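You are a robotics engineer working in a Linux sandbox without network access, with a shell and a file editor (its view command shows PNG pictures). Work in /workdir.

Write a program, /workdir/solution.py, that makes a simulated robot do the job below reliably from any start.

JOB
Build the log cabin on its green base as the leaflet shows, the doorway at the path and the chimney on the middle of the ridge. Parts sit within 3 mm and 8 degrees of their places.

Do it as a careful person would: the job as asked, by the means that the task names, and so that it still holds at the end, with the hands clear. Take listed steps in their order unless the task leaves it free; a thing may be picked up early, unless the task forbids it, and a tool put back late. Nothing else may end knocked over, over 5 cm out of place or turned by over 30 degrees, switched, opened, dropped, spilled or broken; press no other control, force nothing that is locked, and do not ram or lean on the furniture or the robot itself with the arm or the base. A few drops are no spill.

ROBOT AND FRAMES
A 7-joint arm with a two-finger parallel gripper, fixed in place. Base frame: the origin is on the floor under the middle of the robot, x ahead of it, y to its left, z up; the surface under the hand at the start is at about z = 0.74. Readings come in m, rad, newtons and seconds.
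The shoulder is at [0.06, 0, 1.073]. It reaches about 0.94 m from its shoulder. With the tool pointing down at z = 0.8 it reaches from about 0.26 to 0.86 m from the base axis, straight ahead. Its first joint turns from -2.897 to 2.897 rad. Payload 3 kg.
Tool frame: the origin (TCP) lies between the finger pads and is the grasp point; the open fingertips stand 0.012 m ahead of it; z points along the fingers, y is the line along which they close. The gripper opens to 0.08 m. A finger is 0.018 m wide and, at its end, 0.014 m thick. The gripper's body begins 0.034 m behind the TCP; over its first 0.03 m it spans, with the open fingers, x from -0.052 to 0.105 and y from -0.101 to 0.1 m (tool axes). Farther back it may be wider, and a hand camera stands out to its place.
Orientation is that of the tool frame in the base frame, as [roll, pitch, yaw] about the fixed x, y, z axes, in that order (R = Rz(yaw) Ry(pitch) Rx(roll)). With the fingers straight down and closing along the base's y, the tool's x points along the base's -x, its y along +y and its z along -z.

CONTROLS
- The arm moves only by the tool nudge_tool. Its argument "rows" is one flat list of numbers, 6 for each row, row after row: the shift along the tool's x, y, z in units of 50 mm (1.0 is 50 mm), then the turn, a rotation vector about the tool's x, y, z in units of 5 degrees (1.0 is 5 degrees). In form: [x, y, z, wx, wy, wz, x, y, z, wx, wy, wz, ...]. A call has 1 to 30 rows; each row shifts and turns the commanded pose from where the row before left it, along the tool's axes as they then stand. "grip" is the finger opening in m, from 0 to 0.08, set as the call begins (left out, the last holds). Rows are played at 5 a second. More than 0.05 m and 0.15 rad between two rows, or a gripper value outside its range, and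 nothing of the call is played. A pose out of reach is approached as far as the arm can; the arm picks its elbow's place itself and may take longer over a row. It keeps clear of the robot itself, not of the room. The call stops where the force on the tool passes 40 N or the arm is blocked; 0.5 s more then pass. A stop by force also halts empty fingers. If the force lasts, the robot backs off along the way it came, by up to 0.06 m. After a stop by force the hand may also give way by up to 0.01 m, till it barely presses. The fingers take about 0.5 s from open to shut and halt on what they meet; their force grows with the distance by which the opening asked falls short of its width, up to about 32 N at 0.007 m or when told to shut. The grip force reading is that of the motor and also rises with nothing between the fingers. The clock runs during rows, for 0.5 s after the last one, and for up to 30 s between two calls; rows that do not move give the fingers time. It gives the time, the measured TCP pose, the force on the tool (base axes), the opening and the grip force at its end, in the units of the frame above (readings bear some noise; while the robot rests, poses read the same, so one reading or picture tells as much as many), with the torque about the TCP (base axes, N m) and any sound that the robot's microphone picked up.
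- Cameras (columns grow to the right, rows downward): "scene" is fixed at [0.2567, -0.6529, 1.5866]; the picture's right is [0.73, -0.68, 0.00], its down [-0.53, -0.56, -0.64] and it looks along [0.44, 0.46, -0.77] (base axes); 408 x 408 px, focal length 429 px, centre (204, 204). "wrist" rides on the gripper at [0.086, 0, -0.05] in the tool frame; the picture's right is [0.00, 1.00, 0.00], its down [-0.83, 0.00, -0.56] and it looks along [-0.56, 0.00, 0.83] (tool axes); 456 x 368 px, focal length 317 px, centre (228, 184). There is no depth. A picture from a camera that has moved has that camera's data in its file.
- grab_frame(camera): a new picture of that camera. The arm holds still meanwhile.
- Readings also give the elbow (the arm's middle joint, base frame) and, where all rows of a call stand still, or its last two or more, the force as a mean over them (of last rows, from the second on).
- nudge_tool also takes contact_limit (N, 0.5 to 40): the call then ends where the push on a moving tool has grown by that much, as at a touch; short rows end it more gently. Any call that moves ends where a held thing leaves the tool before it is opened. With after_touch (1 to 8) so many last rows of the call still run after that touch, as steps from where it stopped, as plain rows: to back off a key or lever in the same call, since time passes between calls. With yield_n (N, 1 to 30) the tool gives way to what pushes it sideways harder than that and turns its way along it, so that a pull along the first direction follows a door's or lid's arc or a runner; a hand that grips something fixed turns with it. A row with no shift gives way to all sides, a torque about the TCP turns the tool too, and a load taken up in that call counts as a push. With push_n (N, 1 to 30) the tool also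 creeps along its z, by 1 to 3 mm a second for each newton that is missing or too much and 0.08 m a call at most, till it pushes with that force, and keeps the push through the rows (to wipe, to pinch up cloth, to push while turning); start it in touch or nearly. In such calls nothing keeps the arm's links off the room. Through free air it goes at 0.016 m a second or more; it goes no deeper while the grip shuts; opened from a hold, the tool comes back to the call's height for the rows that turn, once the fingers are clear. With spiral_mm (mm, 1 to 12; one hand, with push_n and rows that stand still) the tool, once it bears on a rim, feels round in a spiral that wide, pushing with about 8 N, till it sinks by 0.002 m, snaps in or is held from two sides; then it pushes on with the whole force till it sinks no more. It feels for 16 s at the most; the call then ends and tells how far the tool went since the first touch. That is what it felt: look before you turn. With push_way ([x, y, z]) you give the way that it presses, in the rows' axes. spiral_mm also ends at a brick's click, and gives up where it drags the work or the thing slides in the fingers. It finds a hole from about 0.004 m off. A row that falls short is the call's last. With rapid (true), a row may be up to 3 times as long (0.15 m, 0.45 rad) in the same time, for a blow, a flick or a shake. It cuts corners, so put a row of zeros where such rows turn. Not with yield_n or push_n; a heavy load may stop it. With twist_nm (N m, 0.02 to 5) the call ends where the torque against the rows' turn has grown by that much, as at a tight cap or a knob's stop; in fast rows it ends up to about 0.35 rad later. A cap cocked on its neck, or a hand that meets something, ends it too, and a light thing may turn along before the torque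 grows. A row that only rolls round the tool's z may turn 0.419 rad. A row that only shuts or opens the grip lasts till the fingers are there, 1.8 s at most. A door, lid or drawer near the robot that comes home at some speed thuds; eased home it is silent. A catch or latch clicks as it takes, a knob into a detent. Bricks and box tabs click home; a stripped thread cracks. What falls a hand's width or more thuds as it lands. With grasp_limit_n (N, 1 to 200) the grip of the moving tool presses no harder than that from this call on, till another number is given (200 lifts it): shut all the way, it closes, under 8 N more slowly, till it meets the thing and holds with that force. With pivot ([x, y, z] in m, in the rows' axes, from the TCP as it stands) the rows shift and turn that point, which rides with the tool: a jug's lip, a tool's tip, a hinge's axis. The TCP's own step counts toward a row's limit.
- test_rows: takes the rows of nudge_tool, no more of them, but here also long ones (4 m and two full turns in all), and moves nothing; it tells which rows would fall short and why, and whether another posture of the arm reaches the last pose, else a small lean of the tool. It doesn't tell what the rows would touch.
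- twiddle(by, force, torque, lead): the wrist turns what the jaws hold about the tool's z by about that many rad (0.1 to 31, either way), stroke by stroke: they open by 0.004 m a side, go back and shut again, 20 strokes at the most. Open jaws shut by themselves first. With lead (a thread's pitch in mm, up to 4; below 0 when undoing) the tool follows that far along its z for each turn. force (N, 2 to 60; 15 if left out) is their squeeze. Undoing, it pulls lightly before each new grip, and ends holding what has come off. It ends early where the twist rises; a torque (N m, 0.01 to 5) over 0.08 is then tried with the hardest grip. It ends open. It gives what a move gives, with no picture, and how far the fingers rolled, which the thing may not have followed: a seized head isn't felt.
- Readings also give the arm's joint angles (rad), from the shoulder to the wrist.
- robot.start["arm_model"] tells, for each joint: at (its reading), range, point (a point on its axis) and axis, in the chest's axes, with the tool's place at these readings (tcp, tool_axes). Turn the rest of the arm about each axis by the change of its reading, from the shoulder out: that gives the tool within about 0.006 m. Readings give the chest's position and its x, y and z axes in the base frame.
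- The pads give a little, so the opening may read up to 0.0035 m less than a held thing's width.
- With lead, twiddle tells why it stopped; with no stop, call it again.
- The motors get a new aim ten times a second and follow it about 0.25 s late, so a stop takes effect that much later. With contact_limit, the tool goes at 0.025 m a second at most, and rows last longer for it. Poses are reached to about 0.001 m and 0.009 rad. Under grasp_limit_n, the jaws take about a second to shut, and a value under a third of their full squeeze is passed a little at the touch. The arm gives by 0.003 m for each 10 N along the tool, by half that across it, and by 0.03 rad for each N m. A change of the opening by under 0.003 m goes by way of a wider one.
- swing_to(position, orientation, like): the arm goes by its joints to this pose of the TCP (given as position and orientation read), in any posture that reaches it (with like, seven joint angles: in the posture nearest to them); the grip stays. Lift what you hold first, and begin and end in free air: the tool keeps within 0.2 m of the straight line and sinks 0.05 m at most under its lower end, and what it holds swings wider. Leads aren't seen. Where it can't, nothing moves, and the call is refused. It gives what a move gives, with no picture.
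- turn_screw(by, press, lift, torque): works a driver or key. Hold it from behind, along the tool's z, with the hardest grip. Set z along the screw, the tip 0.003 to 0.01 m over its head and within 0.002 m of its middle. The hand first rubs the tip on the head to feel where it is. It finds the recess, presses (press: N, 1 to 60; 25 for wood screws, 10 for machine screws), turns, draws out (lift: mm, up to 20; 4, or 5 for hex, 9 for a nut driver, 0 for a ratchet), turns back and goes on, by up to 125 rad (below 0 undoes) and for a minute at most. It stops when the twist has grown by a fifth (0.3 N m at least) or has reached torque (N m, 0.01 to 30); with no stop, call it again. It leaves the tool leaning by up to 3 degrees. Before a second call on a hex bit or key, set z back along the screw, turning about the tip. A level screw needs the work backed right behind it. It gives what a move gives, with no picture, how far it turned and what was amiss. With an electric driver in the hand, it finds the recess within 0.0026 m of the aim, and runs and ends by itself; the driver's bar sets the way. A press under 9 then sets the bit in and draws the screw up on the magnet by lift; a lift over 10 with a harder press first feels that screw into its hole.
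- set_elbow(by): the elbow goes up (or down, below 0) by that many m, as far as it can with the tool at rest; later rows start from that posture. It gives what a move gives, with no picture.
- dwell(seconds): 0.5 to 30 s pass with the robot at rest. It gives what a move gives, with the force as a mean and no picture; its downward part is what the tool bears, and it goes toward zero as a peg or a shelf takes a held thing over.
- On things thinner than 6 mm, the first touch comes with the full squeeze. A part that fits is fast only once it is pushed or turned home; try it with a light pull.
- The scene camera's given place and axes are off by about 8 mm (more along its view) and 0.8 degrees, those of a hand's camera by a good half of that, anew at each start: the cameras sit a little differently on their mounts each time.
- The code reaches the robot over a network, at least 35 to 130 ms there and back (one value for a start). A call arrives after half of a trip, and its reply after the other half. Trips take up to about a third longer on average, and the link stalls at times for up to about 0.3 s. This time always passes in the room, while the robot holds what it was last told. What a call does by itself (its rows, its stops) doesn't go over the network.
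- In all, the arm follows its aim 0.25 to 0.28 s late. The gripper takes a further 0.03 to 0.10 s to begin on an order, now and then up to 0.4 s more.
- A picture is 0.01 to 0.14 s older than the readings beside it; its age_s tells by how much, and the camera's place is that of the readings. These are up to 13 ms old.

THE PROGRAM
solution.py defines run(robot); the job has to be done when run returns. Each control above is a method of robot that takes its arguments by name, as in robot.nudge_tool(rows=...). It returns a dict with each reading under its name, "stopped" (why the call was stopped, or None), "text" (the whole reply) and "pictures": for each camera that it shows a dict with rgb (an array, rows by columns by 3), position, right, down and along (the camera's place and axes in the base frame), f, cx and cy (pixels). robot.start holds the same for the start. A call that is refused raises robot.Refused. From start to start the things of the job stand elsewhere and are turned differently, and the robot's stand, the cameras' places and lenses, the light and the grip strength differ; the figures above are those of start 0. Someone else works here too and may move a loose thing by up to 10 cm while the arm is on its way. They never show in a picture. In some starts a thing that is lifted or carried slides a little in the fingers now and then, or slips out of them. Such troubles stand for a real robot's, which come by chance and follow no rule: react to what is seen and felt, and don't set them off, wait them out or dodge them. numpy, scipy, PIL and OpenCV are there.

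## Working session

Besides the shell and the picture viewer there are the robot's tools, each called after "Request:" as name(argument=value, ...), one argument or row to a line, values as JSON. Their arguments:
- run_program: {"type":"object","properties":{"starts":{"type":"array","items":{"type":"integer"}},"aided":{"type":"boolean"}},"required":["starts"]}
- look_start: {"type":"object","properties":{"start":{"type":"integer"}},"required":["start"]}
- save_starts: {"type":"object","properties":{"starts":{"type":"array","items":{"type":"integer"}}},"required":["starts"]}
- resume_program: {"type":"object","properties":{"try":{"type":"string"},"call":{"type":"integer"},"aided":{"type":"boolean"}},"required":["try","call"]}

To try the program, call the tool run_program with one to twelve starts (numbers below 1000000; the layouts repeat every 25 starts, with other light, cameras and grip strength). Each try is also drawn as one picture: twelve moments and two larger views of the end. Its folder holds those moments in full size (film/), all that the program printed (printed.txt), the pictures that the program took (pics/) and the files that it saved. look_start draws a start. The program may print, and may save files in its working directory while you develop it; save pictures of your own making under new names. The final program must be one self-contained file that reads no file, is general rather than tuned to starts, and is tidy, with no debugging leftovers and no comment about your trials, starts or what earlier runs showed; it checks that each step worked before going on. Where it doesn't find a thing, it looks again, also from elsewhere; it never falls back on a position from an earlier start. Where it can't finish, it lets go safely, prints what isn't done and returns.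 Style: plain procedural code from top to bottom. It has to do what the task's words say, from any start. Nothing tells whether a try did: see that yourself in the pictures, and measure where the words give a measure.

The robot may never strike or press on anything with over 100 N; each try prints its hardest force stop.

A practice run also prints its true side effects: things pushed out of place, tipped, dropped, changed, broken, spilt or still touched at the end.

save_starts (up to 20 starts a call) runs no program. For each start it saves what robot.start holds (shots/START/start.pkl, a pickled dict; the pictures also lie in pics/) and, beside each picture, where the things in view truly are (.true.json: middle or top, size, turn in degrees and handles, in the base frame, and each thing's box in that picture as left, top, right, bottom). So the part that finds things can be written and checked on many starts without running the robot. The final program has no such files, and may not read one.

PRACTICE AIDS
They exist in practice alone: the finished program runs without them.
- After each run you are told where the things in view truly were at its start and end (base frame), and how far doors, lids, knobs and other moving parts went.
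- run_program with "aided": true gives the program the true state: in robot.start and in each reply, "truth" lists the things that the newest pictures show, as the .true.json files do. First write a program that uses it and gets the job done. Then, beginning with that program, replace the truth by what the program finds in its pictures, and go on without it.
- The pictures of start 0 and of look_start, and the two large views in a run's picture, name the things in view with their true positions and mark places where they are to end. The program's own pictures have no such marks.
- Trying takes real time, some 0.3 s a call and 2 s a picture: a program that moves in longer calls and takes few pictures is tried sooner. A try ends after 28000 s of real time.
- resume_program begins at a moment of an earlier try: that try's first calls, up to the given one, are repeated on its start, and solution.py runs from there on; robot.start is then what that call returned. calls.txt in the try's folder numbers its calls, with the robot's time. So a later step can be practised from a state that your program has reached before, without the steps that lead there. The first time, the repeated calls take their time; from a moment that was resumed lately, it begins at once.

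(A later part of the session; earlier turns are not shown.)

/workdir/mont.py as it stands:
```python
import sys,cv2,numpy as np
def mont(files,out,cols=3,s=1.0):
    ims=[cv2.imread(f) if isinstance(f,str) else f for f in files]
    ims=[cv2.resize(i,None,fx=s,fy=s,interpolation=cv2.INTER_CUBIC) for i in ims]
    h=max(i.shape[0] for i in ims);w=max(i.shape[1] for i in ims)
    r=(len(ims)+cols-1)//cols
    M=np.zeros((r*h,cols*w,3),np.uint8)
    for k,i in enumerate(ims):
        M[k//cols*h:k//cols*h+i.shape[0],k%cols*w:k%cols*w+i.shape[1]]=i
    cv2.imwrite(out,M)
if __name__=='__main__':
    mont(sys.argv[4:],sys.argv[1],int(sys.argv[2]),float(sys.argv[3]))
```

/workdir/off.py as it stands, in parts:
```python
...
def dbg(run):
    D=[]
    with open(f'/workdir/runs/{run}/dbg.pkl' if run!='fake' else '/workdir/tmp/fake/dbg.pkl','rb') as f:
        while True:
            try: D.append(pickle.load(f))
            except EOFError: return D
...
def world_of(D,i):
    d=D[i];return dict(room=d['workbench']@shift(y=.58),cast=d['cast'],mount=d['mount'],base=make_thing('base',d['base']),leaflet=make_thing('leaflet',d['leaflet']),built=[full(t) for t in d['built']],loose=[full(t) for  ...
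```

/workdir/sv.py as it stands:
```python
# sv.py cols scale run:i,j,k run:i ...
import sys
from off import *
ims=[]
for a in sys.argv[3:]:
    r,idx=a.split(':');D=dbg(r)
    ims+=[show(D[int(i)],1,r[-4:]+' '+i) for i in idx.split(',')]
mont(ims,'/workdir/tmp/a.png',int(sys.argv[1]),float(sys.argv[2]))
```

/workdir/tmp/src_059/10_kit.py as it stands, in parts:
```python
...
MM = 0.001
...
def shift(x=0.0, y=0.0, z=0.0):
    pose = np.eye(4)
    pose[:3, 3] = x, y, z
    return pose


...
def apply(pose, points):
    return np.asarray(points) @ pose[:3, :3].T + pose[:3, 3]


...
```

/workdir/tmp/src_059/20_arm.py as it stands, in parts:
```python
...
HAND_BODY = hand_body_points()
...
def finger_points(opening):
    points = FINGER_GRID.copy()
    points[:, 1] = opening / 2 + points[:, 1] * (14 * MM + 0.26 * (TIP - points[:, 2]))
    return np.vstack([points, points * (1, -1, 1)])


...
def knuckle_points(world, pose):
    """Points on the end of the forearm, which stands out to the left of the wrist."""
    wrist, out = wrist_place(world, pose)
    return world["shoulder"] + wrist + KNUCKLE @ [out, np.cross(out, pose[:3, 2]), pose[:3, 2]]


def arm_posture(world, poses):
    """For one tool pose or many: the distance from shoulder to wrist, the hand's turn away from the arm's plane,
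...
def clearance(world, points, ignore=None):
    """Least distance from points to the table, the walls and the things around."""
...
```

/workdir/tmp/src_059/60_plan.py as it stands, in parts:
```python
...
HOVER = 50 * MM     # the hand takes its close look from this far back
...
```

```bash
cd /workdir && grep -v '^~' runs/059_start283/log.txt | grep -A32 '^5 door' | cut -c1-200 | head -50; grep -n 'passed its limit' runs/059_start283/calls.txt | cut -c1-300; cat src/20_arm.py
```

```text
5 door log t 270.5 from [475.2 113.5 749.6] [0. -0.01 1.] grasp [0. 1.4 7.9] [-0. -0.17 -0.98] 62 [0. -0. 1.] True
   21 close [-0. -0. 0.1 -0.5 -0.2 -0.3] 0.87
   blocked [0. 0.3 -5.1 -0.1 0.1 -0.] [-1.3, 0.0, 1.8] stopped in row 8: the force on the tool 
   22 search
   23 search
   seen door log [474.8 113.2 750.] 0.79
5 door log t 288.4 from [474.8 113.2 750.] [0. -0. 1.] grasp [0. 0. 6.] [0. 0. -1.] 62 [0. -0. 1.] True
   24 close [-0.3 0.6 -0.3 -0.2 -0.1 -0.8] 0.9
   FORCE 299.9 stopped in row 7: the force on the tool passed its limit at 40 N (the readings are from after the stop); the commanded pose is now the measured one [0.2, -1.3, -0.5] [475.8 113.8 761.2]
   blocked [-0.4 0.4 -5.5 -0.2 -0.2 0.1] [0.2, -1.3, -0.5] stopped in row 7: the force on the tool 
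   25 search
   26 search
   seen door log [474.8 113. 749.7] 0.8
5 door log t 308.4 from [474.8 113. 749.7] [0. -0.01 1.] grasp [0. 0. 6.] [0. 0. -1.] 62 [0. -0. 1.] True
   27 close [0.1 -0. 0.1 0.5 0.1 -0.8] 0.58
   blocked [1.2 -0.9 -5.7 -0.1 -0.1 0.] [0.3, -0.2, 0.9] stopped in row 7: the force on the tool 
   28 search
   29 search
   seen door log [475.2 113.3 748.7] 0.8
5 door log t 330.2 from [475.2 113.3 748.7] [0. -0.01 1.] grasp [-0. -1. 5.9] [0. 0.17 -0.98] 54 [0. -0. 1.] True
   30 close [0. -0.3 1. 0.3 0.1 -0.6] 0.55
   blocked [1.1 0.4 -7.4 -0.2 -0. 0.] [-0.5, 0.3, -1.0] stopped in row 7: the force on the tool 
   31 search
   32 search
   seen door log [475. 113. 749.4] 0.8
5 door log t 354.6 from [475. 113. 749.4] [0. -0.01 1.] grasp [0. 2.1 5.6] [-0. -0.34 -0.94] 62 [0. -0. 1.] True
   33 close [-0.2 0.2 0.4 -0.4 -0. -0.6] 0.81
   34 close [0.1 -0.1 -0.3 0.4 -0.3 -0.4] 0.81
   35 hold [0.2 0.1 0.4 0. 0. 0.] 0.77
   seat [0.22 0.45 -0.17 -0.07 -0.29 0.14] [-0.6, 0.5, 0.7] 0.0415 es on the row's line, as far along as the tool got
   36 check [0.6 0.5 -0.4 0.1 -0.1 1.4] 0.68
6 door log t 391.9 from [757.9 84.4 755.2] [-0.31 -0. 0.95] grasp [-14. 0. 6.] [0. 0. -1.] 34 [0. 0. 1.] False
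   37 close [-1.2 -0.2 -0.1 -0.1 -0.3 0.3] 0.84
   38 close [0.4 0.1 0.7 -0.1 0.1 -0.2] 0.81
   aside 0.0141
   39 hold [-0. -0. 1.9 0. 0.2 0.] 0.3
   40 hold [-0. 0. 1. -0. 0.1 -0.] 0.29
   seat [0.9 0.3 1.9 -0.4 0.1 0.] [0.2, 1.2, 0.0] 0.0141 es on the row's line, as far along as the tool got
   41 search
   42 search
   seen door log [564.2 95.6 757.6] 0.8
6 door log t 436.4 from [564.2 95.6 757.6] [-0. -0.02 1.] grasp [0. 0. 6.] [0. 0. -1.] 62 [0. -0. 1.] True
   43 close [-0.1 -0.1 0.9 -0.9 0.3 0.1] 0.9
   44 close [0.2 -0.3 0.3 0.5 0. -0.4] 0.86
   45 hold [0.1 -0. 0.6 0.4 -0. 0.] 0.65
   seat [-0.32 -0.37 -0.09 0.19 -0.02 -0.14] [0.0, -0.4, 0.4] 0.0413 es on the row's line, as far along as the tool got
   46 check [0.2 -0.6 -0.3 0.1 -0.3 -0.1] 0.69
7 end log t 466.6 from [474.9 -299. 757.4] [0.12 -0.09 0.99] grasp [0. 0. 6.] [0. 0. -1.] 34 [-0. 0. 1.] True
   47 close [0.2 0.2 -0.5 -0. 0. -0.1] 0.82
   48 close [0.3 -0.5 0.1 0.2 -0. -0.] 0.91
# ---------------------------------------------------------------- the arm

UPPER_ARM, FOREARM, WRIST_OFFSET, HAND_LENGTH = 0.327, 0.393, 0.088, 0.207
DOWN = np.diag([-1.0, 1.0, -1.0, 1.0])
TIP = 12 * MM       # from the grasp point to the fingertips
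WIDE_OPEN = 0.08
FINGER_REACH = 0.938    # from the shoulder to the farthest spot on the table that the fingertips can press
HALF_TABLE = 0.58   # the room's origin is on the table's middle line, as far back as the leaflet's foot
SAG = 25 * MM       # room for a carried part to slide down and tip in the fingers


def hand_body_points():
    """Points on the palm, the cameras and the wrist, in the tool frame."""
    palm = [(x, y, min(-34, 11 - abs(y) / 2)) for x in (-20, 0, 20) for y in np.linspace(-101, 101, 21)]
    flanks = grid((-30, 30), np.linspace(-103, 103, 9), (-60, -85, -112))
    camera = [(x, y, z) for x, z in ((35, -34), (52, -34), (70, -36), (88, -44), (106, -59), (106, -88))
              for y in (-16, 0, 16)]
    bracket = [(x, y, z) for x, z in ((-36, -36), (-53, -45), (-53, -70)) for y in (-36, -18, 0, 18, 36)]
    wrist = [(55 * np.cos(a), 55 * np.sin(a), z)
             for a in np.arange(12) * np.pi / 6 for z in (-130, -180, -230, -290)]
    return np.vstack([palm, flanks, camera, bracket, wrist]) * MM


HAND_BODY = hand_body_points()
KNUCKLE = np.array([(56 * np.cos(a), y, 56 * np.sin(a))
                    for a in np.arange(2, 7) * np.pi / 6 for y in range(-45, 136, 20)]) * MM
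FINGER_GRID = grid((-9, -3, 3, 9), (0, 0.5, 1), (12, 6, 0, -10, -22)) * (MM, 1, MM)


def finger_points(opening):
    points = FINGER_GRID.copy()
    points[:, 1] = opening / 2 + points[:, 1] * (14 * MM + 0.26 * (TIP - points[:, 2]))
    return np.vstack([points, points * (1, -1, 1)])


def finger_solids(opening):
    """The fingers, a little enlarged, for masking them out of pictures."""
    inner = opening / MM / 2 - 0.8
    section = np.array([(inner, 13.5), (inner + 16, 13.5), (inner + 22, -6), (inner + 40, -40), (inner, -40)])
    return [prism(section * (side, 1), 0, -11.5, 11.5) for side in (-1, 1)]


def tool_pose(reading):
    pose = shift(*reading["position"])
    pose[:3, :3] = Rotation.from_euler("xyz", reading["orientation"]).as_matrix()
    return pose


def wrist_place(world, poses):
    """For one tool pose or many: the wrist as seen from the shoulder, and the direction from it to the hand's axis."""
    z = poses[..., :3, 2]
    arm = poses[..., :3, 3] - HAND_LENGTH * z - world["shoulder"]
    out = arm - (arm * z).sum(-1, keepdims=True) * z
    out /= np.linalg.norm(out, axis=-1, keepdims=True)
    return arm - WRIST_OFFSET * out, out


def knuckle_points(world, pose):
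    """Points on the end of the forearm, which stands out to the left of the wrist."""
    wrist, out = wrist_place(world, pose)
    return world["shoulder"] + wrist + KNUCKLE @ [out, np.cross(out, pose[:3, 2]), pose[:3, 2]]


def arm_posture(world, poses):
    """For one tool pose or many: the distance from shoulder to wrist, the hand's turn away from the arm's plane,
    its lean away from the robot, and its bend down from the forearm."""
    x, y, z, place = (poses[..., :3, k] for k in range(4))
    wrist, out = wrist_place(world, poses)
    stretch = np.linalg.norm(wrist, axis=-1)
    twist = wrap(np.arctan2(-(out * y).sum(-1), -(out * x).sum(-1)), 45 * DEG)
    outward = np.arcsin(np.clip((z * place)[..., :2].sum(-1) / np.linalg.norm(place[..., :2], axis=-1), -1, 1))
    corner = np.arccos(np.minimum((stretch ** 2 + FOREARM ** 2 - UPPER_ARM ** 2) / (2 * stretch * FOREARM), 1))
    return stretch, twist, outward, 78 * DEG + np.arcsin(wrist[..., 2] / stretch) - corner - outward


def reachable(world, poses):
    stretch, twist, outward, bend = arm_posture(world, poses)
    return ((stretch > 0.235) & (stretch < 0.708) & (abs(twist - 45 * DEG) < 149 * DEG)
            & (outward > -0.58) & (bend > -0.45))


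def clearance(world, points, ignore=None):
    """Least distance from points to the table, the walls and the things around."""
    least = points[:, 2].min() - world["table"]
    in_room = apply(inverse(world["room"]), points)
    least = min(least, HALF_TABLE - 0.03 - in_room[:, 1].max(), 0.2 - in_room[:, 0].max())
    low, high = points.min(0), points.max(0)
    fixtures = [world["workbench"], world["leaflet"], world["base"]] + world["boards"]
    for thing in fixtures + world["loose"] + world["built"]:
        shape = thing["shape"]
        corners = apply(thing["pose"], shape["corners"])
        if thing is not ignore and max((corners.min(0) - high).max(), (low - corners.max(0)).max()) < least:
            local = apply(inverse(thing["pose"]), points)
            least = min([least] + [outside(solid, local).min() for solid in shape["hull"]])
    return least


def hand_points(world, opening):
    """Points on the hand and on the part that it holds, in the tool frame."""
    points = [HAND_BODY, finger_points(opening)]
    if world["held"]:
        load = apply(world["hold"], world["held"]["shape"]["samples"][::5, 0])
        points += [load, load - SAG * world["aim"][2, :3]]
    return np.vstack(points)


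def play(world, path, **options):
    """Moves the tool through the poses, one a row. Tells whether it went all the way."""
    path = [pose for a, b in zip([world["aim"]] + path, path) for pose in straight(a, b, 0.049, 0.148)]
    for first in range(0, len(path), 30):
        poses = [world["aim"]] + path[first:first + 30]
        steps = np.array([step_between(a, b) for a, b in zip(poses, poses[1:])])
        rows = steps / np.repeat([0.05, 5 * DEG], 3)
        reading = world["robot"].nudge_tool(rows=rows.round(6).ravel().tolist(), **options)
        world.update(reading=reading, tool=tool_pose(reading), aim=poses[-1])
        distance, angle = gap_between(world["tool"], world["aim"])
        log("   FORCE", reading["clock"], reading["stopped"], reading["wrist_force"], world["tool"][:3, 3] / MM) if reading["stopped"] and "changed by" not in reading["stopped"] and "left" not in reading["stopped"] else 0
        if reading["stopped"] or distance > 8 * MM or angle > 3 * DEG:
            world["aim"] = world["tool"]
            return False
    return True


def straight(start, goal, pace=0.03, angle=0.1):
    """Poses along a straight line, at most one pace and one angle apart."""
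    step = step_between(start, goal)
    count = int(max(np.linalg.norm(step[:3]) / pace, np.linalg.norm(step[3:]) / angle)) + 1
    return [stepped(start, step * (k + 1) / count) for k in range(count)]


def polar(pose):
    """A tool pose as bearing, radius, height, turn about the vertical and lean (two numbers)."""
    lean = np.cross((0, 0, -1), pose[:3, 2])
    lean *= np.arccos(np.clip(-pose[2, 2], -1, 1)) / max(np.linalg.norm(lean), 1e-9)
    bearing = heading(pose[:3, 3])
    yaw = wrap(heading(-(turn(*-lean) @ pose)[:3, 0]), bearing + 45 * DEG)
    return np.array([bearing, np.hypot(*pose[:2, 3]), pose[2, 3], yaw, lean[0], lean[1]])


def sweep(start, goal):
    """Poses on an arc round the robot. The wrist turns the way its joint allows, while the hand leans little."""
    ends = [polar(start), polar(goal)]
    raised = [np.r_[end[:4], end[4:] / max(np.linalg.norm(end[4:]) / (32 * DEG), 1)] for end in ends]
    path = []
    for first, last in zip(ends[:1] + raised, raised + ends[1:]):
        change = last - first
        way = np.linalg.norm([change[0] * max(first[1], last[1]), change[1], change[2]])
        count = np.ceil(max(way / 0.045, (abs(change[3]) + np.linalg.norm(change[4:])) / 0.14))
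        for bearing, radius, z, yaw, lean_x, lean_y in np.linspace(first, last, int(count) + 1)[1:]:
            path.append(shift(radius * np.cos(bearing), radius * np.sin(bearing), z)
                        @ turn(lean_x, lean_y) @ turn(z=yaw) @ DOWN)
    return path or [goal]


def drawn_in(world, pose):
    """The pose, moved towards or away from the robot as far as the arm's length asks for."""
    outward = pose[:2, 3] / np.linalg.norm(pose[:2, 3])
    for _ in range(60):
        stretch = arm_posture(world, pose)[0]
        if 0.23 < stretch < 0.711:
            break
        pose = shift(*outward * np.sign(0.5 - stretch) * 3 * MM) @ pose
    return pose


def route(world, goal, opening):
    """The lowest way to the goal that keeps the hand and its load clear."""
    start = world["aim"]
    points = hand_points(world, max(opening, world["reading"]["gripper_width"]))
    floor = world["table"] + (0 if world["held"] else 44) * MM
    best, best_room = None, -np.inf
    for height in start[2, 3] + np.arange(0, 0.3, 0.015):
        up, over = (drawn_in(world, shift(z=max(0, height - pose[2, 3])) @ pose) for pose in (start, goal))
        across = [drawn_in(world, pose) for pose in sweep(up, over)]
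        checks = [np.vstack([apply(pose, points), knuckle_points(world, pose)])
                  for a, b in zip([up] + across, across) for pose in straight(a, b, 0.016)]
        room = min(min(clearance(world, check), check[:, 2].min() - floor) for check in checks)
        if room > best_room + MM:
            best, best_room = straight(start, up) + [up] + across + [over] + straight(over, goal), room
        if room > 14 * MM:
            break
    return best


def take_reading(world, reading):
    world.update(reading=reading, tool=tool_pose(reading), aim=tool_pose(reading))


def shoulder_twist(world):
    return abs(world["reading"]["joint angles"][0] - heading(world["tool"][:3, 3]))


def wound_up(world):
    """Whether the shoulder or the wrist has turned over, which brings it near its limits."""
    return shoulder_twist(world) > 1.5 or abs(world["reading"]["joint angles"][4]) > 2.1


def unwind(world):
    """Brings the arm, high over the table, back into a posture with the elbow up."""
    bearing = heading(world["base"]["pose"][:3, 3])
    rest = turn(z=bearing) @ shift(0.5, 0, world["table"] + 0.38) @ DOWN
    above = shift(z=(rest - world["aim"])[2, 3]) @ world["aim"]
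    play(world, [drawn_in(world, pose) for pose in straight(world["aim"], above)])
    play(world, route(world, rest, 0))
    if world["tool"][2, 3] > rest[2, 3] - 0.12:
        try:
            take_reading(world, world["robot"].set_elbow(by=0.2))
            take_reading(world, world["robot"].swing_to(
                position=rest[:3, 3].tolist(), orientation=Rotation.from_matrix(rest[:3, :3]).as_euler("xyz").tolist(),
                like=[bearing, 0, 0, 2.2, 0, 1.2, -0.8]))
        except world["robot"].Refused:
            log("   REFUSED swing", np.array(world["reading"]["joint angles"]))
            print("The arm keeps its posture.")
    log("   unwound", np.array(world["reading"]["joint angles"]))


def travel(world, goal, **options):
    """Goes to the goal with the elbow up, unwinding the arm where that is needed. Tells whether it got there."""
    for second_time in (False, True):
        if second_time or wound_up(world):
            unwind(world)
        elif shoulder_twist(world) > 0.5 and not world["held"]:
            log("   elbow", np.array(world["reading"]["joint angles"]), world["tool"][:3, 3] / MM, world["reading"]["clock"], quiet=True)
            take_reading(world, world["robot"].set_elbow(by=0.1))
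            log("   elbow", np.array(world["reading"]["joint angles"]), world["tool"][:3, 3] / MM, world["reading"]["clock"], quiet=True)
        arrived = play(world, route(world, goal, options.get("grip", 0)), **options)
        log("   SHORT", np.array(world["reading"]["joint angles"]), world["tool"][:3, 3] / MM, (world["reading"]["stopped"] or "")[:40], quiet=arrived)
        if world["reading"]["stopped"] or arrived and (world["held"] or not wound_up(world)):
            break
    return arrived


def steer(world, goal, points, tolerance):
    """Corrects the aim until these points of the tool frame stand where the goal puts them."""
    for _ in range(8):
        errors = (apply(world["tool"], points) - apply(goal, points)) * (1, 1, 0.5)
        if np.linalg.norm(errors, axis=1).max() < tolerance:
            break
        if not play(world, [stepped(world["aim"], 0.6 * step_between(world["tool"], goal))]):
            return False
    return True


def slide(world, way, pace, **options):
    """Shifts the aim in a straight line."""
    return play(world, straight(world["aim"], shift(*way) @ world["aim"], pace), **options)


def set_grip(world, opening):
    play(world, [world["aim"]] * 4, grip=opening)
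    return world["reading"]["gripper_width"]
```

```bash
cd /workdir && python3 sv.py 3 1 059_start283:21,22,23,24,27,33; python3 - <<'E'
from off import *
D=dbg('059_start283')
for i in (21,24,27,30,33):
    d=D[i];w=world_of(D,i);tool=d['view']['tool']@shift(z=HOVER-5*MM)
    print(i,d['clock'],tool[:3,3]/MM,tool[:3,0],tool[:3,2],np.array(arm_posture(w,tool)))
    hp=apply(tool,HAND_BODY);kp=knuckle_points(w,tool)
    part=min(w['loose'],key=lambda t:np.linalg.norm(t['pose'][:3,3]-d['part']['pose'][:3,3]))
    c=[clearance(w,p[None],part) for p in hp];k=np.argmin(c)
    print('  body',c[k]/MM,HAND_BODY[k]/MM,hp[k]/MM,'knuckle',clearance(w,kp,part)/MM,'fing',clearance(w,apply(tool,finger_points(.062)),part)/MM)
print(D[24]['base'][:3,3]); print([(t['kind'],(t['pose'][:3,3]/MM).round()) for t in D[24]['loose']])
for b in D[0]['boards']: print(apply(b['pose'],b['shape']['corners']).min(0),apply(b['pose'],b['shape']['corners']).max(0))
E
```

```text
21 276.1 [476.87 112.17 759.92] [-0.99  0.03  0.17] [-0.17  0.01 -0.99] [ 0.39 -0.26 -0.16  0.41]
  body 31.226891551404346 [ -20.  -101.   -39.5] [500.4   10.44 795.41] knuckle 127.44927445906146 fing 1.3028893612201387
24 294.9 [474.3  113.65 760.6 ] [-1.    0.02 -0.  ] [-0.   -0.01 -1.  ] [ 0.36 -0.29 -0.    0.17]
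  body 31.427825159231098 [  0.    90.9  -34.45] [475.9  204.73 794.54] knuckle 125.91056804618422 fing 2.1849623322426903
27 314.5 [475.65 111.52 761.7 ] [ 1.   -0.02  0.01] [ 0.01 -0.   -1.  ] [0.36 2.86 0.01 0.15]
  body 32.97723562858463 [  0.   -90.9  -34.45] [476.85 202.47 796.01] knuckle 126.34906057349343 fing 0.7401555579480967
30 336.4 [474.53 114.03 758.74] [ 0.99 -0.02 -0.17] [-0.17  0.01 -0.99] [ 0.39  2.88 -0.16  0.41]
  body 29.970638135493164 [ 20.  101.  -39.5] [498.74  12.44 794.16] knuckle 126.40109112820369 fing 2.881241080288366
33 362.3 [478.71 116.38 757.91] [-0.94  0.01  0.34] [-0.34  0.01 -0.94] [ 0.43 -0.24 -0.33  0.66]
  body 29.48355933277959 [ -20.  -101.   -39.5] [509.47  14.84 787.97] knuckle 129.31152655390105 fing 0.473670340021104
[ 0.64 -0.09  0.76]
[('roof panel', array([ 644., -409.,  760.])), ('roof panel', array([ 612., -560.,  756.])), ('gable', array([ 688., -279.,  770.])), ('gable', array([ 733., -279.,  769.])), ('side log', array([648., 272., 759.])), ('side log', array([687., 213., 759.])), ('side log', array([453., 236., 755.])), ('side log', array([732., 213., 759.])), ('end log', array([ 643., -279.,  758.])), ('end log', array([ 553., -279.,  758.])), ('end log', array([ 475., -299.,  757.])), ('door log', array([758.,  84., 755.])), ('chimney', array([ 449., -451.,  762.])), ('door log', array([475., 113., 750.]))]
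[ 0.48 -0.54  0.74] [ 0.75 -0.21  0.75]
[0.49 0.04 0.74] [0.75 0.31 0.75]
```

View /workdir/tmp/a.png

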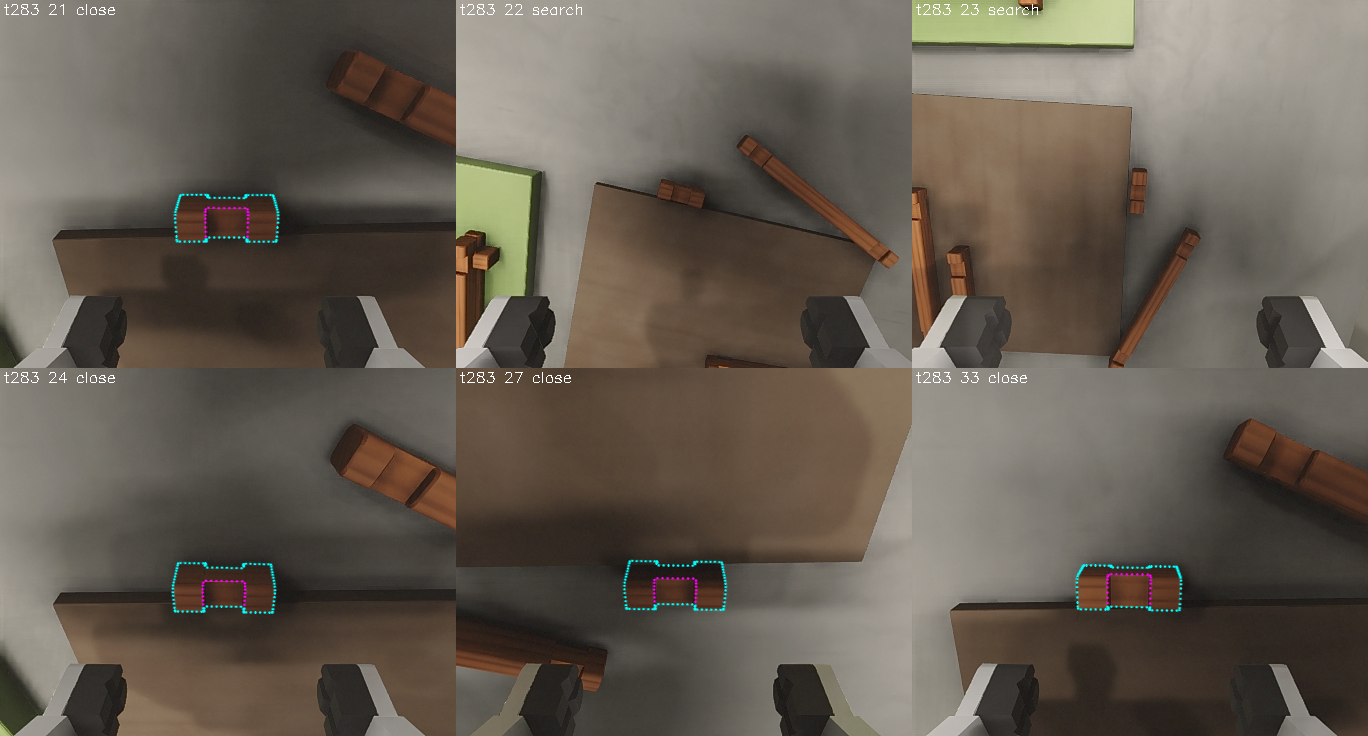

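```bash
cd /workdir && cat src/10_kit.py src/50_find.py
```

```text
"""Builds the toy log cabin on its green base, in the order of the leaflet.

Parts are found by fitting their outlines to pictures of the hand camera.
Poses are 4 x 4 matrices. Shapes are given in mm, everything else in m and rad.
"""
from itertools import compress, product

import cv2
import numpy as np
from scipy.ndimage import distance_transform_edt
from scipy.optimize import linprog
from scipy.sparse.csgraph import dijkstra
from scipy.spatial import KDTree
from scipy.spatial.transform import Rotation

MM = 0.001
DEG = np.pi / 180


# ---------------------------------------------------------------- geometry

def shift(x=0.0, y=0.0, z=0.0):
    pose = np.eye(4)
    pose[:3, 3] = x, y, z
    return pose


def turn(x=0.0, y=0.0, z=0.0):
    pose = np.eye(4)
    pose[:3, :3] = cv2.Rodrigues(np.array([x, y, z], float))[0]
    return pose


def inverse(pose):
    back = np.eye(4)
    back[:3, :3] = pose[:3, :3].T
    back[:3, 3] = -pose[:3, 3] @ pose[:3, :3]
    return back


def apply(pose, points):
    return np.asarray(points) @ pose[:3, :3].T + pose[:3, 3]


def stepped(pose, step):
    """The pose after a shift and a turn (six numbers) in its own axes."""
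    return pose @ shift(*step[:3]) @ turn(*step[3:])


def step_between(first, second):
    relative = inverse(first) @ second
    return np.r_[relative[:3, 3], Rotation.from_matrix(relative[:3, :3]).as_rotvec()]


def gap_between(first, second):
    """Distance and angle between two poses."""
    step = step_between(first, second)
    return np.linalg.norm(step[:3]), np.linalg.norm(step[3:])


def heading(vector):
    return np.arctan2(vector[1], vector[0])


def wrap(angle, middle=0.0):
    return (angle - middle + np.pi) % (2 * np.pi) - np.pi + middle


def ramp(value, low, high):
    return np.clip((value - low) / (high - low), 0, 1)


def grid(*axes):
    return np.stack(np.meshgrid(*axes, indexing="ij"), -1).reshape(-1, len(axes))


def prism(polygon, axis, low, high, colour=None):
    """A convex solid: a polygon drawn out along one axis."""
    polygon = np.array(polygon, float)
    if cv2.contourArea(polygon.astype(np.float32), True) < 0:
        polygon = polygon[::-1]
    sides = np.roll(polygon, -1, 0) - polygon
    normals = np.insert(np.c_[sides[:, 1], -sides[:, 0]], axis, 0, 1)
    normals /= np.linalg.norm(normals, axis=1)[:, None]
    near, far = (np.insert(polygon, axis, end, 1) * MM for end in (low, high))
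    along = np.eye(3)[axis]
    edges = []
    for i in range(len(polygon)):
        edges += [(near[i], far[i], normals[i - 1], normals[i]),
                  (near[i - 1], near[i], normals[i - 1], -along),
                  (far[i - 1], far[i], normals[i - 1], along)]
    planes = np.vstack([np.c_[normals, (normals * near).sum(1)],
                        np.r_[-along, -low * MM], np.r_[along, high * MM]])
    return {"planes": planes, "edges": np.array(edges), "corners": np.vstack([near, far]),
            "colour": colour}


def box(x0, x1, y0, y1, z0, z1, colour=None):
    return prism([(y0, z0), (y1, z0), (y1, z1), (y0, z1)], 0, min(x0, x1), max(x0, x1), colour)


def outside(solid, points):
    """How far points lie outside a solid (below zero: inside)."""
    return (points @ solid["planes"][:, :3].T - solid["planes"][:, 3]).max(1)


def first_hit(solids, eye, points):
    """Where the rays from the eye meet the solids; 1 is at the points themselves."""
    first = np.full(len(points), np.inf)
    for solid in solids:
        normals, offsets = solid["planes"][:, :3], solid["planes"][:, 3]
        slope = normals @ (points - eye).T + 1e-15
        meet = (offsets - normals @ eye)[:, None] / slope
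        enter = np.where(slope < 0, meet, 0).max(0)
        leave = np.where(slope > 0, meet, np.inf).min(0)
        first = np.where(enter < leave, np.minimum(first, enter), first)
    return first


# ---------------------------------------------------------------- the kit

COURSE = 9.7        # rise from one layer of logs to the next
HALF_LONG = 71      # from the cabin's middle to an end wall
HALF_WIDE = 40      # from the cabin's middle to a side wall
LAWN = 24           # height of the base
BOARD = 8.8         # height of the boards that the parts are laid out on
APEX = 42.6         # height of a gable
EAVE = 58.4         # from a gable's middle to the lip that holds the roof
RIDGE = 101.9       # from the lawn to where the undersides of the roof meet
SLOPE = 30.4 * DEG


def rounded(half, bottom, top, radius):
    """Cross-section of a log."""
    centres = [(half - radius, top - radius), (radius - half, top - radius),
               (radius - half, bottom + radius), (half - radius, bottom + radius)]
    return np.array([(y + radius * np.cos(a), z + radius * np.sin(a))
                     for k, (y, z) in enumerate(centres)
                     for a in (k + np.linspace(0, 1, 4)) * np.pi / 2])


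def log_solids(half, notches, y=0, sill=False):
    section = rounded(7.2, -9.55, 9.55, 2.8)
    if sill:
        section = np.vstack([section[:8], [(-7.2, 0), (7.2, 0)]])
    cuts = [0.5 - half] + [x + side for x in notches for side in (-8.5, 8.5)] + [half - 0.5]
    thick = [prism(section + (y, 0), 0, a, b, "wood") for a, b in zip(cuts[::2], cuts[1::2])]
    return thick + [box(a, b, y - 7.2, y + 7.2, 0 if sill else -4.5, 4.5, "wood")
                    for a, b in zip(cuts[1::2], cuts[2::2])]


def gable_solids():
    def top(x):
        return x, APEX - abs(x) * np.tan(SLOPE)

    wing = [[(31.8, 4.7), (48.4, 4.7), top(48.4), top(31.8)],
            [(48.4, 0), (EAVE, 0), top(EAVE), top(48.4)],
            [(EAVE, 0), (65.8, 0), (65.8, 9.5), (60.4, 12.6), top(EAVE)]]
    polygons = [[(-31.8, 0), (31.8, 0), top(31.8), top(0), top(-31.8)]]
    polygons += [np.array(polygon) * (side, 1) for polygon in wing for side in (-1, 1)]
    return [prism(np.array(polygon) - (0, APEX / 2), 1, -7.1, 7.1, "red") for polygon in polygons]


def make_shape(solids, hull, flips):
    """Solids with points along their edges, a coarser hull, and the half turns that keep them alike."""
    samples, colours = [], []
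    for solid in solids:
        for start, end, normal_a, normal_b in solid["edges"]:
            length = np.linalg.norm(end - start)
            count = int(np.clip(round(length / (2 * MM)), 1, 8 + length / (6 * MM)))
            points = start + (end - start) * (np.arange(count)[:, None] + 0.5) / count
            for other in solids:
                if other is not solid:
                    margin = 0.1 * MM if other["colour"] == solid["colour"] else -0.1 * MM
                    points = points[outside(other, points) > margin]
            samples += [(point, (end - start) / length, normal_a, normal_b) for point in points]
            colours += [solid["colour"]] * len(points)
    corners = np.vstack([solid["corners"] for solid in hull])
    return {"solids": solids, "hull": hull, "samples": np.array(samples),
            "colours": np.array(colours), "corners": corners,
            "radius": np.linalg.norm(corners, axis=1).max(),
            "alike": [np.eye(4)] + [turn(*np.pi * np.eye(3)[axis]) for axis in flips]}


def log_shape(half, notches):
    return make_shape(log_solids(half, notches), [box(-half, half, -7, 7, -9.5, 9.5)], (0, 1, 2))


# Each part has its origin in the middle, x along its length (the chimney: along its groove)
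# and z up. The base has it on the lawn under the cabin's middle, with the path towards -x,
# the leaflet in the middle of its foot, with x pointing away from the reader, and the
# workbench that stands to the right of the table has it on the table's edge.
SHAPES = {
    "side log": log_shape(90, (-HALF_LONG, HALF_LONG)),
    "end log": log_shape(59, (-HALF_WIDE, HALF_WIDE)),
    "door log": log_shape(21, (0,)),
    "gable": make_shape(
        gable_solids(),
        [prism([(-66, -21.3), (66, -21.3), (66, -10), (0, 21.3), (-66, -10)], 1, -7, 7)], (2,)),
    "roof panel": make_shape(
        [box(-101.7, 101.7, -32.3, 32.3, -5.5, -1.5, "green"),
         prism(rounded(6.4, -1.5, 11.6, 2.9), 0, -94.6, 94.6, "wood")]
        + [prism(np.array([(52, -5.5), (62, -5.5), (59.5, -11.5), (52, -11.5)]) * (side, 1), 1, -16.3, 16.3, "wood")
           for side in (-1, 1)],
        [box(-102, 102, -32.5, 32.5, -5.5, -1.5), box(-95, 95, -6.5, 6.5, -1.5, 11.5),
         box(52, 62, -16.5, 16.5, -11.5, -5.5), box(-62, -52, -16.5, 16.5, -11.5, -5.5)], (2,)),
    "chimney": make_shape(
        [box(-13.4, 13.4, -15.1, 15.1, 16.7, 21.5, "grey")]
        + [prism([(0, -13.4), (y, -21.5), (y, 16.7), (0, 16.7)], 0, -11.9, 11.9, "grey")
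           for y in (-13.9, 13.9)],
        [box(-13.5, 13.5, -15.2, 15.2, 16.7, 21.5), box(-12, 12, -14, 14, -21.5, 16.7)], (2,)),
    "base": make_shape(
        [box(-149, 119.2, -84.2, 84.2, -LAWN, 0, "lawn"), box(-148.5, -79, -17, 17, -1, 0.2, "path")]
        + log_solids(90, (-HALF_LONG, HALF_LONG), -HALF_WIDE, sill=True)
        + log_solids(90, (-HALF_LONG, HALF_LONG), HALF_WIDE, sill=True),
        [box(-150, 120, -85, 85, -LAWN, 0), box(-90, 90, -47, -33, 0, 9.5),
         box(-90, 90, 33, 47, 0, 9.5)], ()),
    "leaflet": make_shape(
        [prism([(0, 0), (2, 0), (150, 259), (148, 260)], 1, -210, 210, "paper")],
        [prism([(0, 0), (190, 0), (152, 260), (148, 260)], 1, -210, 210)], ()),
    "site": make_shape([], [box(-92, 92, -62, 62, 0, 150)], ()),
    "workbench": make_shape([], [box(-900, 400, -600, -2, -20, 136), box(-900, 400, -600, -50, 0, 700)], ()),
}

# The ways in which a part may lie, the upright one first.
UPRIGHT, ON_SIDE, ON_END, OVERTURNED = np.eye(4), turn(x=np.pi / 2), turn(y=np.pi / 2), turn(x=np.pi)
LIES = {
    "side log": [UPRIGHT, ON_SIDE],
    "end log": [UPRIGHT, ON_SIDE],
    "door log": [UPRIGHT, ON_SIDE, ON_END],
    "gable": [turn(x=angle * DEG) for angle in (0, 35, -35, 60, -60, 90, -90)],
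    "roof panel": [turn(x=angle * DEG) for angle in (0, 145, -145, 180)],
    "chimney": [UPRIGHT, OVERTURNED, turn(x=88 * DEG), turn(y=88 * DEG)],
}


def make_thing(kind, pose):
    return {"kind": kind, "shape": SHAPES[kind], "pose": pose, "doubted": False, "shifted": False}


def others(things, ignore):
    return [thing for thing in things if thing is not ignore]


def hulls(things):
    return [(thing["shape"]["hull"], thing["pose"]) for thing in things]


def building_steps():
    """The leaflet's steps: each part with its pose on the base."""
    def across(x, y, z):
        return shift(x * MM, y * MM, z * MM) @ turn(z=np.pi / 2)

    steps = []
    for layer in (1, 3, 5):
        z = layer * COURSE
        if layer < 5:
            steps += [("door log", across(-HALF_LONG, y, z)) for y in (-HALF_WIDE, HALF_WIDE)]
        else:
            steps += [("end log", across(-HALF_LONG, 0, z))]
        steps += [("end log", across(HALF_LONG, 0, z))]
        steps += [("side log", shift(0, y * MM, (z + COURSE) * MM)) for y in (-HALF_WIDE, HALF_WIDE)]
    steps += [("gable", across(x, 0, 6 * COURSE + APEX / 2)) for x in (HALF_LONG, -HALF_LONG)]
    ridge = shift(z=RIDGE * MM)
    down_slope = EAVE / np.cos(SLOPE) - 32.3
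    steps += [("roof panel", ridge @ turn(x=-side * SLOPE) @ shift(0, side * down_slope * MM, 5.5 * MM))
              for side in (1, -1)]
    return steps + [("chimney", ridge @ shift(z=(4 / np.cos(SLOPE) + 13.4) * MM))]


STEPS = building_steps()
# ---------------------------------------------------------------- finding the loose parts

FAR_REACH = (14, 9, 6, 4, 2)    # how far (px) edges are sought in each round of a fit from a rough guess
CELL = 2 * MM
PLAN_X = np.arange(-280, 96) * CELL
PLAN_Y = np.arange(-330, 270) * CELL


def ground(world, points, things=()):
    """Height of the table, or of the highest board, lawn or other given thing, under each point."""
    heights = np.zeros(len(points))
    level = points * (1, 1, 0) + (0, 0, world["table"])
    far = 1000
    for solids, pose in [(SHAPES["base"]["hull"][:1], world["base"]["pose"])] + hulls(world["boards"] + list(things)):
        back = inverse(pose)
        hits = first_hit(solids, apply(back, (0, 0, world["table"] + far)), apply(back, level))
        heights = np.maximum(heights, far * (1 - hits))
    return world["table"] + heights


def make_plan(world, views, height, hiders=()):
    """A plan of the table at a height over the ground: its points, and where and how well each view shows them."""
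    xs, ys = (axis[::2] + CELL / 2 for axis in (PLAN_X, PLAN_Y))
    points = apply(world["room"], grid(xs, ys, (0,)))
    points[:, 2] = ground(world, points) + height
    hiders = hulls([world["leaflet"], world["base"]] + world["built"] + list(hiders))
    layers = []
    for view in views:
        rays = view["camera"][:3, 3] - points
        beyond = points - rays * min(height, 10 * MM) / rays[:, 2:]
        weight = in_sight(view, beyond, hiders) * (rays[:, 2] / np.linalg.norm(rays, axis=1)) ** 6
        layers.append(np.c_[project(view, points), weight].reshape(len(xs), -1, 3))
    return {"points": cv2.resize(points.reshape(len(xs), -1, 3), None, fx=2, fy=2), "layers": layers}


def plan_map(plan, images):
    """The images, one for each of the plan's views, merged into one seen from above."""
    total, weights = 0, 1e-4
    for image, layer in zip(images, plan["layers"]):
        layer = cv2.resize(layer, None, fx=2, fy=2)
        total, weights = total + pick_pixels(image, layer[..., :2]) * layer[..., 2], weights + layer[..., 2]
    return (total / weights).astype(np.float32)


def missing(world, kind):
    """How many parts of this kind are neither built in nor found."""
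    known = sum(thing["kind"] == kind for thing in world["loose"] + world["built"])
    return sum(step == kind for step, _ in STEPS) - known


def find_workbench(world, views):
    """Finds the line where the grey table ends on the right, and from that the table's middle."""
    grey = plan_map(make_plan(world, views, 0), [view["maps"]["grey"] for view in views])
    lines = grid(np.arange(-0.645, -0.5, MM), np.arange(-0.15, 0.15, 0.003))
    rows = np.nonzero((PLAN_X > -0.52) & (PLAN_X < -0.05))[0][::4]
    cells = np.dstack(np.broadcast_arrays((lines[:, :1] + lines[:, 1:] * PLAN_X[rows] - PLAN_Y[0]) / CELL, rows))
    y, yaw = lines[np.argmax((pick_pixels(grey, cells + (1.5, 0)) - pick_pixels(grey, cells - (1.5, 0))).sum(1))]
    edge = world["room"] @ shift(y=y) @ turn(z=yaw)
    world["workbench"]["pose"] = edge @ shift(step_between(edge, world["leaflet"]["pose"])[0])
    world["room"] = world["workbench"]["pose"] @ shift(y=HALF_TABLE)


def find_boards(world, views):
    plan = make_plan(world, views, BOARD * MM, [world["workbench"]])
    brown = plan_map(plan, [view["maps"]["board"] for view in views]) > 0.6
    brown = cv2.morphologyEx(brown.astype(np.uint8), cv2.MORPH_OPEN, np.ones((5, 5)))
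    count, labels = cv2.connectedComponents(cv2.dilate(brown, np.ones((21, 21))))
    for label in range(1, count):
        points = plan["points"][(labels == label) & (brown > 0)]
        (x, y), (length, width), angle = cv2.minAreaRect((points[:, :2] / MM).astype(np.float32))
        if min(length, width) > 150:
            slab = [box(-length / 2, length / 2, -width / 2, width / 2, -BOARD, 0, "board")]
            pose = shift(x * MM, y * MM, world["table"] + BOARD * MM) @ turn(z=angle * DEG)
            world["boards"].append({"kind": "board", "shape": make_shape(slab, slab, ()), "pose": pose})


def level_pose(world, shape, place, yaw, lie):
    """The shape in this lie, on the ground as high as it is at the place."""
    rise = ground(world, place[None])[0] - apply(lie, shape["corners"])[:, 2].min()
    return shift(*place[:2], rise) @ turn(z=yaw) @ lie


def resting(world, shape, pose, things=()):
    """The pose in which the shape comes to rest, tilted where it lies across an edge or on the things."""
    points = apply(pose, shape["samples"][:, 0])
    arms = points - pose[:3, 3]
    rise, about_x, about_y = linprog((1, 0, 0), np.c_[-np.ones(len(arms)), -arms[:, 1], arms[:, 0]],
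                                     points[:, 2] - ground(world, points, things),
                                     bounds=[(-1, 1), (-0.3, 0.3), (-0.3, 0.3)]).x
    return shift(*pose[:3, 3] + (0, 0, rise)) @ turn(about_x, about_y) @ shift(*-pose[:3, 3]) @ pose


def neighbours(world, shape, place, ignore=None):
    """The base and the parts, as far as they lie near the shape at this place."""
    return [thing for thing in [world["base"]] + world["loose"] + world["built"] if thing is not ignore
            and np.linalg.norm((thing["pose"][:3, 3] - place)[:2]) < shape["radius"] + thing["shape"]["radius"] + 0.05]


def footprint(shape, turning):
    """A pattern that answers to the shape, seen from above, with a free margin round it."""
    half = int(shape["radius"] / CELL) + 6
    inside = np.zeros((2 * half + 1, 2 * half + 1), np.uint8)
    corners = cv2.convexHull(np.round(8 * (apply(turning, shape["corners"])[:, 1::-1] / CELL + half)).astype(np.int32))
    cv2.fillConvexPoly(inside, corners, 1, shift=3)
    near, far = (cv2.dilate(inside, cv2.getStructuringElement(cv2.MORPH_ELLIPSE, (k, k))) for k in (3, 11))
    return (inside / inside.sum() - 0.6 * (far - near) / (far - near).sum()).astype(np.float32)


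def candidates(world, plan, image, shape):
    """Places and yaws where the plan's image looks like the shape, the best first."""
    best, yaws = np.zeros((2, *image.shape), np.float32)
    for yaw in np.arange(0, np.pi, 5 * MM / shape["radius"]):
        answer = cv2.filter2D(image, -1, footprint(shape, turn(z=yaw)), borderType=cv2.BORDER_CONSTANT)
        yaws[answer > best] = yaw + heading(world["room"][:3, 0])
        best = np.maximum(best, answer)
    peaks = (best == cv2.dilate(best, np.ones((7, 7)))) & (best > 0.25)
    order = np.argsort(-best[peaks])
    return zip(plan["points"][peaks][order], yaws[peaks][order])


def buried(shape, pose, things):
    """The share of the shape's edges that lie inside the things."""
    points, _, normals_a, normals_b = shape["samples"][::2].transpose(1, 0, 2)
    points = apply(pose, points - 2 * MM * (normals_a + normals_b))
    return sum(np.mean(outside(solid, apply(inverse(thing["pose"]), points)) < -MM)
               for thing in things for solid in thing["shape"]["solids"])


def best_fit(world, kind, guesses, views, reaches, ignore=None):
    """The score and the pose with which a part of this kind fits the views best, starting from each guess."""
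    shape = SHAPES[kind]
    if len(views) > 1:
        views = [view for view in views if in_sight(view, apply(guesses[0], shape["samples"][::9, 0])).mean() > 0.2]
    around = neighbours(world, shape, guesses[0][:3, 3], ignore)
    fits = [fit_closely(shape, guess, views, reaches, leeway(20, 20, 2.5, 2, 2, 15, inverse(guess)), hulls(around))
            for k, guess in enumerate(guesses) if not any(np.allclose(guess, other, atol=MM) for other in guesses[:k])]
    return max(((score - 2 * buried(shape, pose, around), pose) for score, pose in fits), key=lambda entry: entry[0])


def mistaken(world, kind, score, pose, views, ignore=None):
    """Whether a log of the other length, flush with either end, fits the views clearly better than this log."""
    other = {"side log": "end log", "end log": "side log"}.get(kind)
    guesses = [pose @ shift(side * (HALF_LONG - HALF_WIDE) * MM) for side in (1, -1)]
    return bool(other) and best_fit(world, other, guesses, views, (4, 3, 2), ignore)[0] > max(score + 0.08, 0.72)


def note_part(world, kind, score, pose, views):
    """Adds a loose part if its fit is good enough. Tells whether it did."""
    seen = score > (0.72 if kind == "chimney" else 0.5) and not mistaken(world, kind, score, pose, views)
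    log("   seen" if seen else "   miss", kind, pose[:3, 3] / MM, round(score, 2), quiet=score < 0.4 or seen and score > 0.65 and not world["built"])
    if seen:
        world["loose"].append(make_thing(kind, pose))
    elif score > world["hunch"][0]:
        world["hunch"] = score, pose[:3, 3]
    return seen


def leaning_fit(world, kind, rough, yaw, views):
    """The best fit near the rough pose for a part that may lean on something at any angle."""
    shape, place = SHAPES[kind], rough[:3, 3]
    views = sorted(views, key=lambda view: np.linalg.norm(project(view, place[None]) - view["centre"]))[:3]
    lies = [turn(y=pitch * DEG) @ turn(x=roll * DEG) for pitch in (0, 15, -15, 30, -30, 50, -50)
            for roll in range(0, 180 if "log" in kind else 360, 30) if abs(pitch) * shape["radius"] < 3.5]
    guesses = [rough] + [level_pose(world, shape, place, yaw, lie) for lie in lies]
    pose = best_fit(world, kind, guesses, views, FAR_REACH)[1]
    for _ in range(2):
        nearby = [shift(z=rise * MM) @ pose @ turn(*np.array(tilt) * DEG)
                  for rise in (0, 6, -6) for tilt in ((0, 0), (15, 0), (-15, 0), (0, 7), (0, -7))]
        nearby += [pose @ shift(share * shape["radius"]) for share in (0.15, -0.15, 0.3, -0.3)]
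        score, pose = best_fit(world, kind, nearby, views, FAR_REACH[1:])
    return score, pose


def find_coloured(world, views, plan, kind):
    """Adds the missing parts of this kind that the views show."""
    shape, colour = SHAPES[kind], SHAPES[kind]["colours"][0]
    alike = hulls(world["loose"] + [part for part in world["built"] if part["shape"]["colours"][0] == colour])
    image = plan_map(plan, [view["maps"][colour] * unexplained(view, alike) for view in views])
    known, misses = len(world["loose"]), 0
    for place, yaw in candidates(world, plan, image, shape):
        if missing(world, kind) == 0 or misses > 5:
            break
        if all(outside(solid, apply(inverse(pose), place[None])) > 7 * MM
               for solids, pose in hulls(world["loose"][known:]) for solid in solids):
            guesses = [level_pose(world, shape, place, yaw, lie) for lie in LIES[kind]]
            guesses += [resting(world, shape, guess, things)
                        for things in ([], neighbours(world, shape, place)) for guess in guesses]
            fits = [best_fit(world, kind, guesses + [shift(*place) @ turn(z=yaw)], views, FAR_REACH)]
            if 0.3 + 0.02 * misses < fits[0][0] < 0.65:
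                fits.append(leaning_fit(world, kind, fits[0][1], yaw, views))
                log("   leaning", kind, round(fits[0][0], 2), round(fits[1][0], 2), fits[1][1][2, :3])
            misses += not note_part(world, kind, *max(fits, key=lambda entry: entry[0]), views)


def grey_edges(world, view):
    """Sharp edges of grey surfaces that belong to no known thing."""
    mask = unexplained(view, hulls(world["loose"] + world["built"] + [world["leaflet"]]))
    for thing in world["boards"] + [world["base"]]:
        off = unexplained(view, hulls([thing]))
        mask &= off | cv2.erode(1 - off, np.ones((17, 17)))
    fine = abs(cv2.GaussianBlur(view["light"], (0, 0), 0.8) - cv2.GaussianBlur(view["light"], (0, 0), 2.5))
    return ramp(fine, 0.015, 0.08) * cv2.erode(np.float32(view["maps"]["grey"]) * mask, np.ones((3, 3)))


def chimney_fit(world, views, place, lies):
    """The chimney's best fit near the place, from the lies in which its outline runs along the most edges."""
    shape = SHAPES["chimney"]
    showing = [view for view in views if in_sight(view, place[None])[0]]
    steps = grid(np.arange(-24, 25, 1.5), np.arange(-24, 25, 1.5), (0,)) * MM
    found = [scan(shape, level_pose(world, shape, place, yaw * DEG, lie), showing, steps)
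             for lie in lies for yaw in range(0, 180 if abs(lie[2, 2]) > 0.99 else 360, 12)]
    found.sort(key=lambda entry: -entry[0])
    guesses = [guess for _, pose in found[:5] for guess in (pose, resting(world, shape, pose))]
    return best_fit(world, "chimney", guesses, views, (4, 3, 2))


def find_chimney(world, views, plan):
    """Adds the chimney, which is as grey as the table, if the views show it."""
    image = plan_map(plan, [grey_edges(world, view) for view in views])
    image = cv2.GaussianBlur(image, (0, 0), 9)
    xx, xy, yy = (cv2.Sobel(image, -1, 2 - k, k) * 20 for k in range(3))
    spots = -(xx + yy) / 2 - np.hypot((xx - yy) / 2, xy)
    in_reach = np.linalg.norm(plan["points"] - world["shoulder"], axis=2) < FINGER_REACH
    in_reach &= abs(PLAN_Y) < HALF_TABLE - 0.02
    rows, columns = np.nonzero((spots == cv2.dilate(spots, np.ones((15, 15)))) & (spots > 0.005) & in_reach)
    for k in np.argsort(-spots[rows, columns])[:6]:
        fits = [chimney_fit(world, views, plan["points"][rows[k], columns[k]], LIES["chimney"])]
        if 0.45 < fits[0][0] < 0.75:
            leaning = [turn(*axis * angle * DEG) for axis in np.eye(2) for angle in (18, 74, 102, 162)]
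            fits.append(chimney_fit(dict(world, boards=[]), views, fits[0][1][:3, 3], leaning))
        if note_part(world, "chimney", *max(fits, key=lambda entry: entry[0]), views):
            return
```

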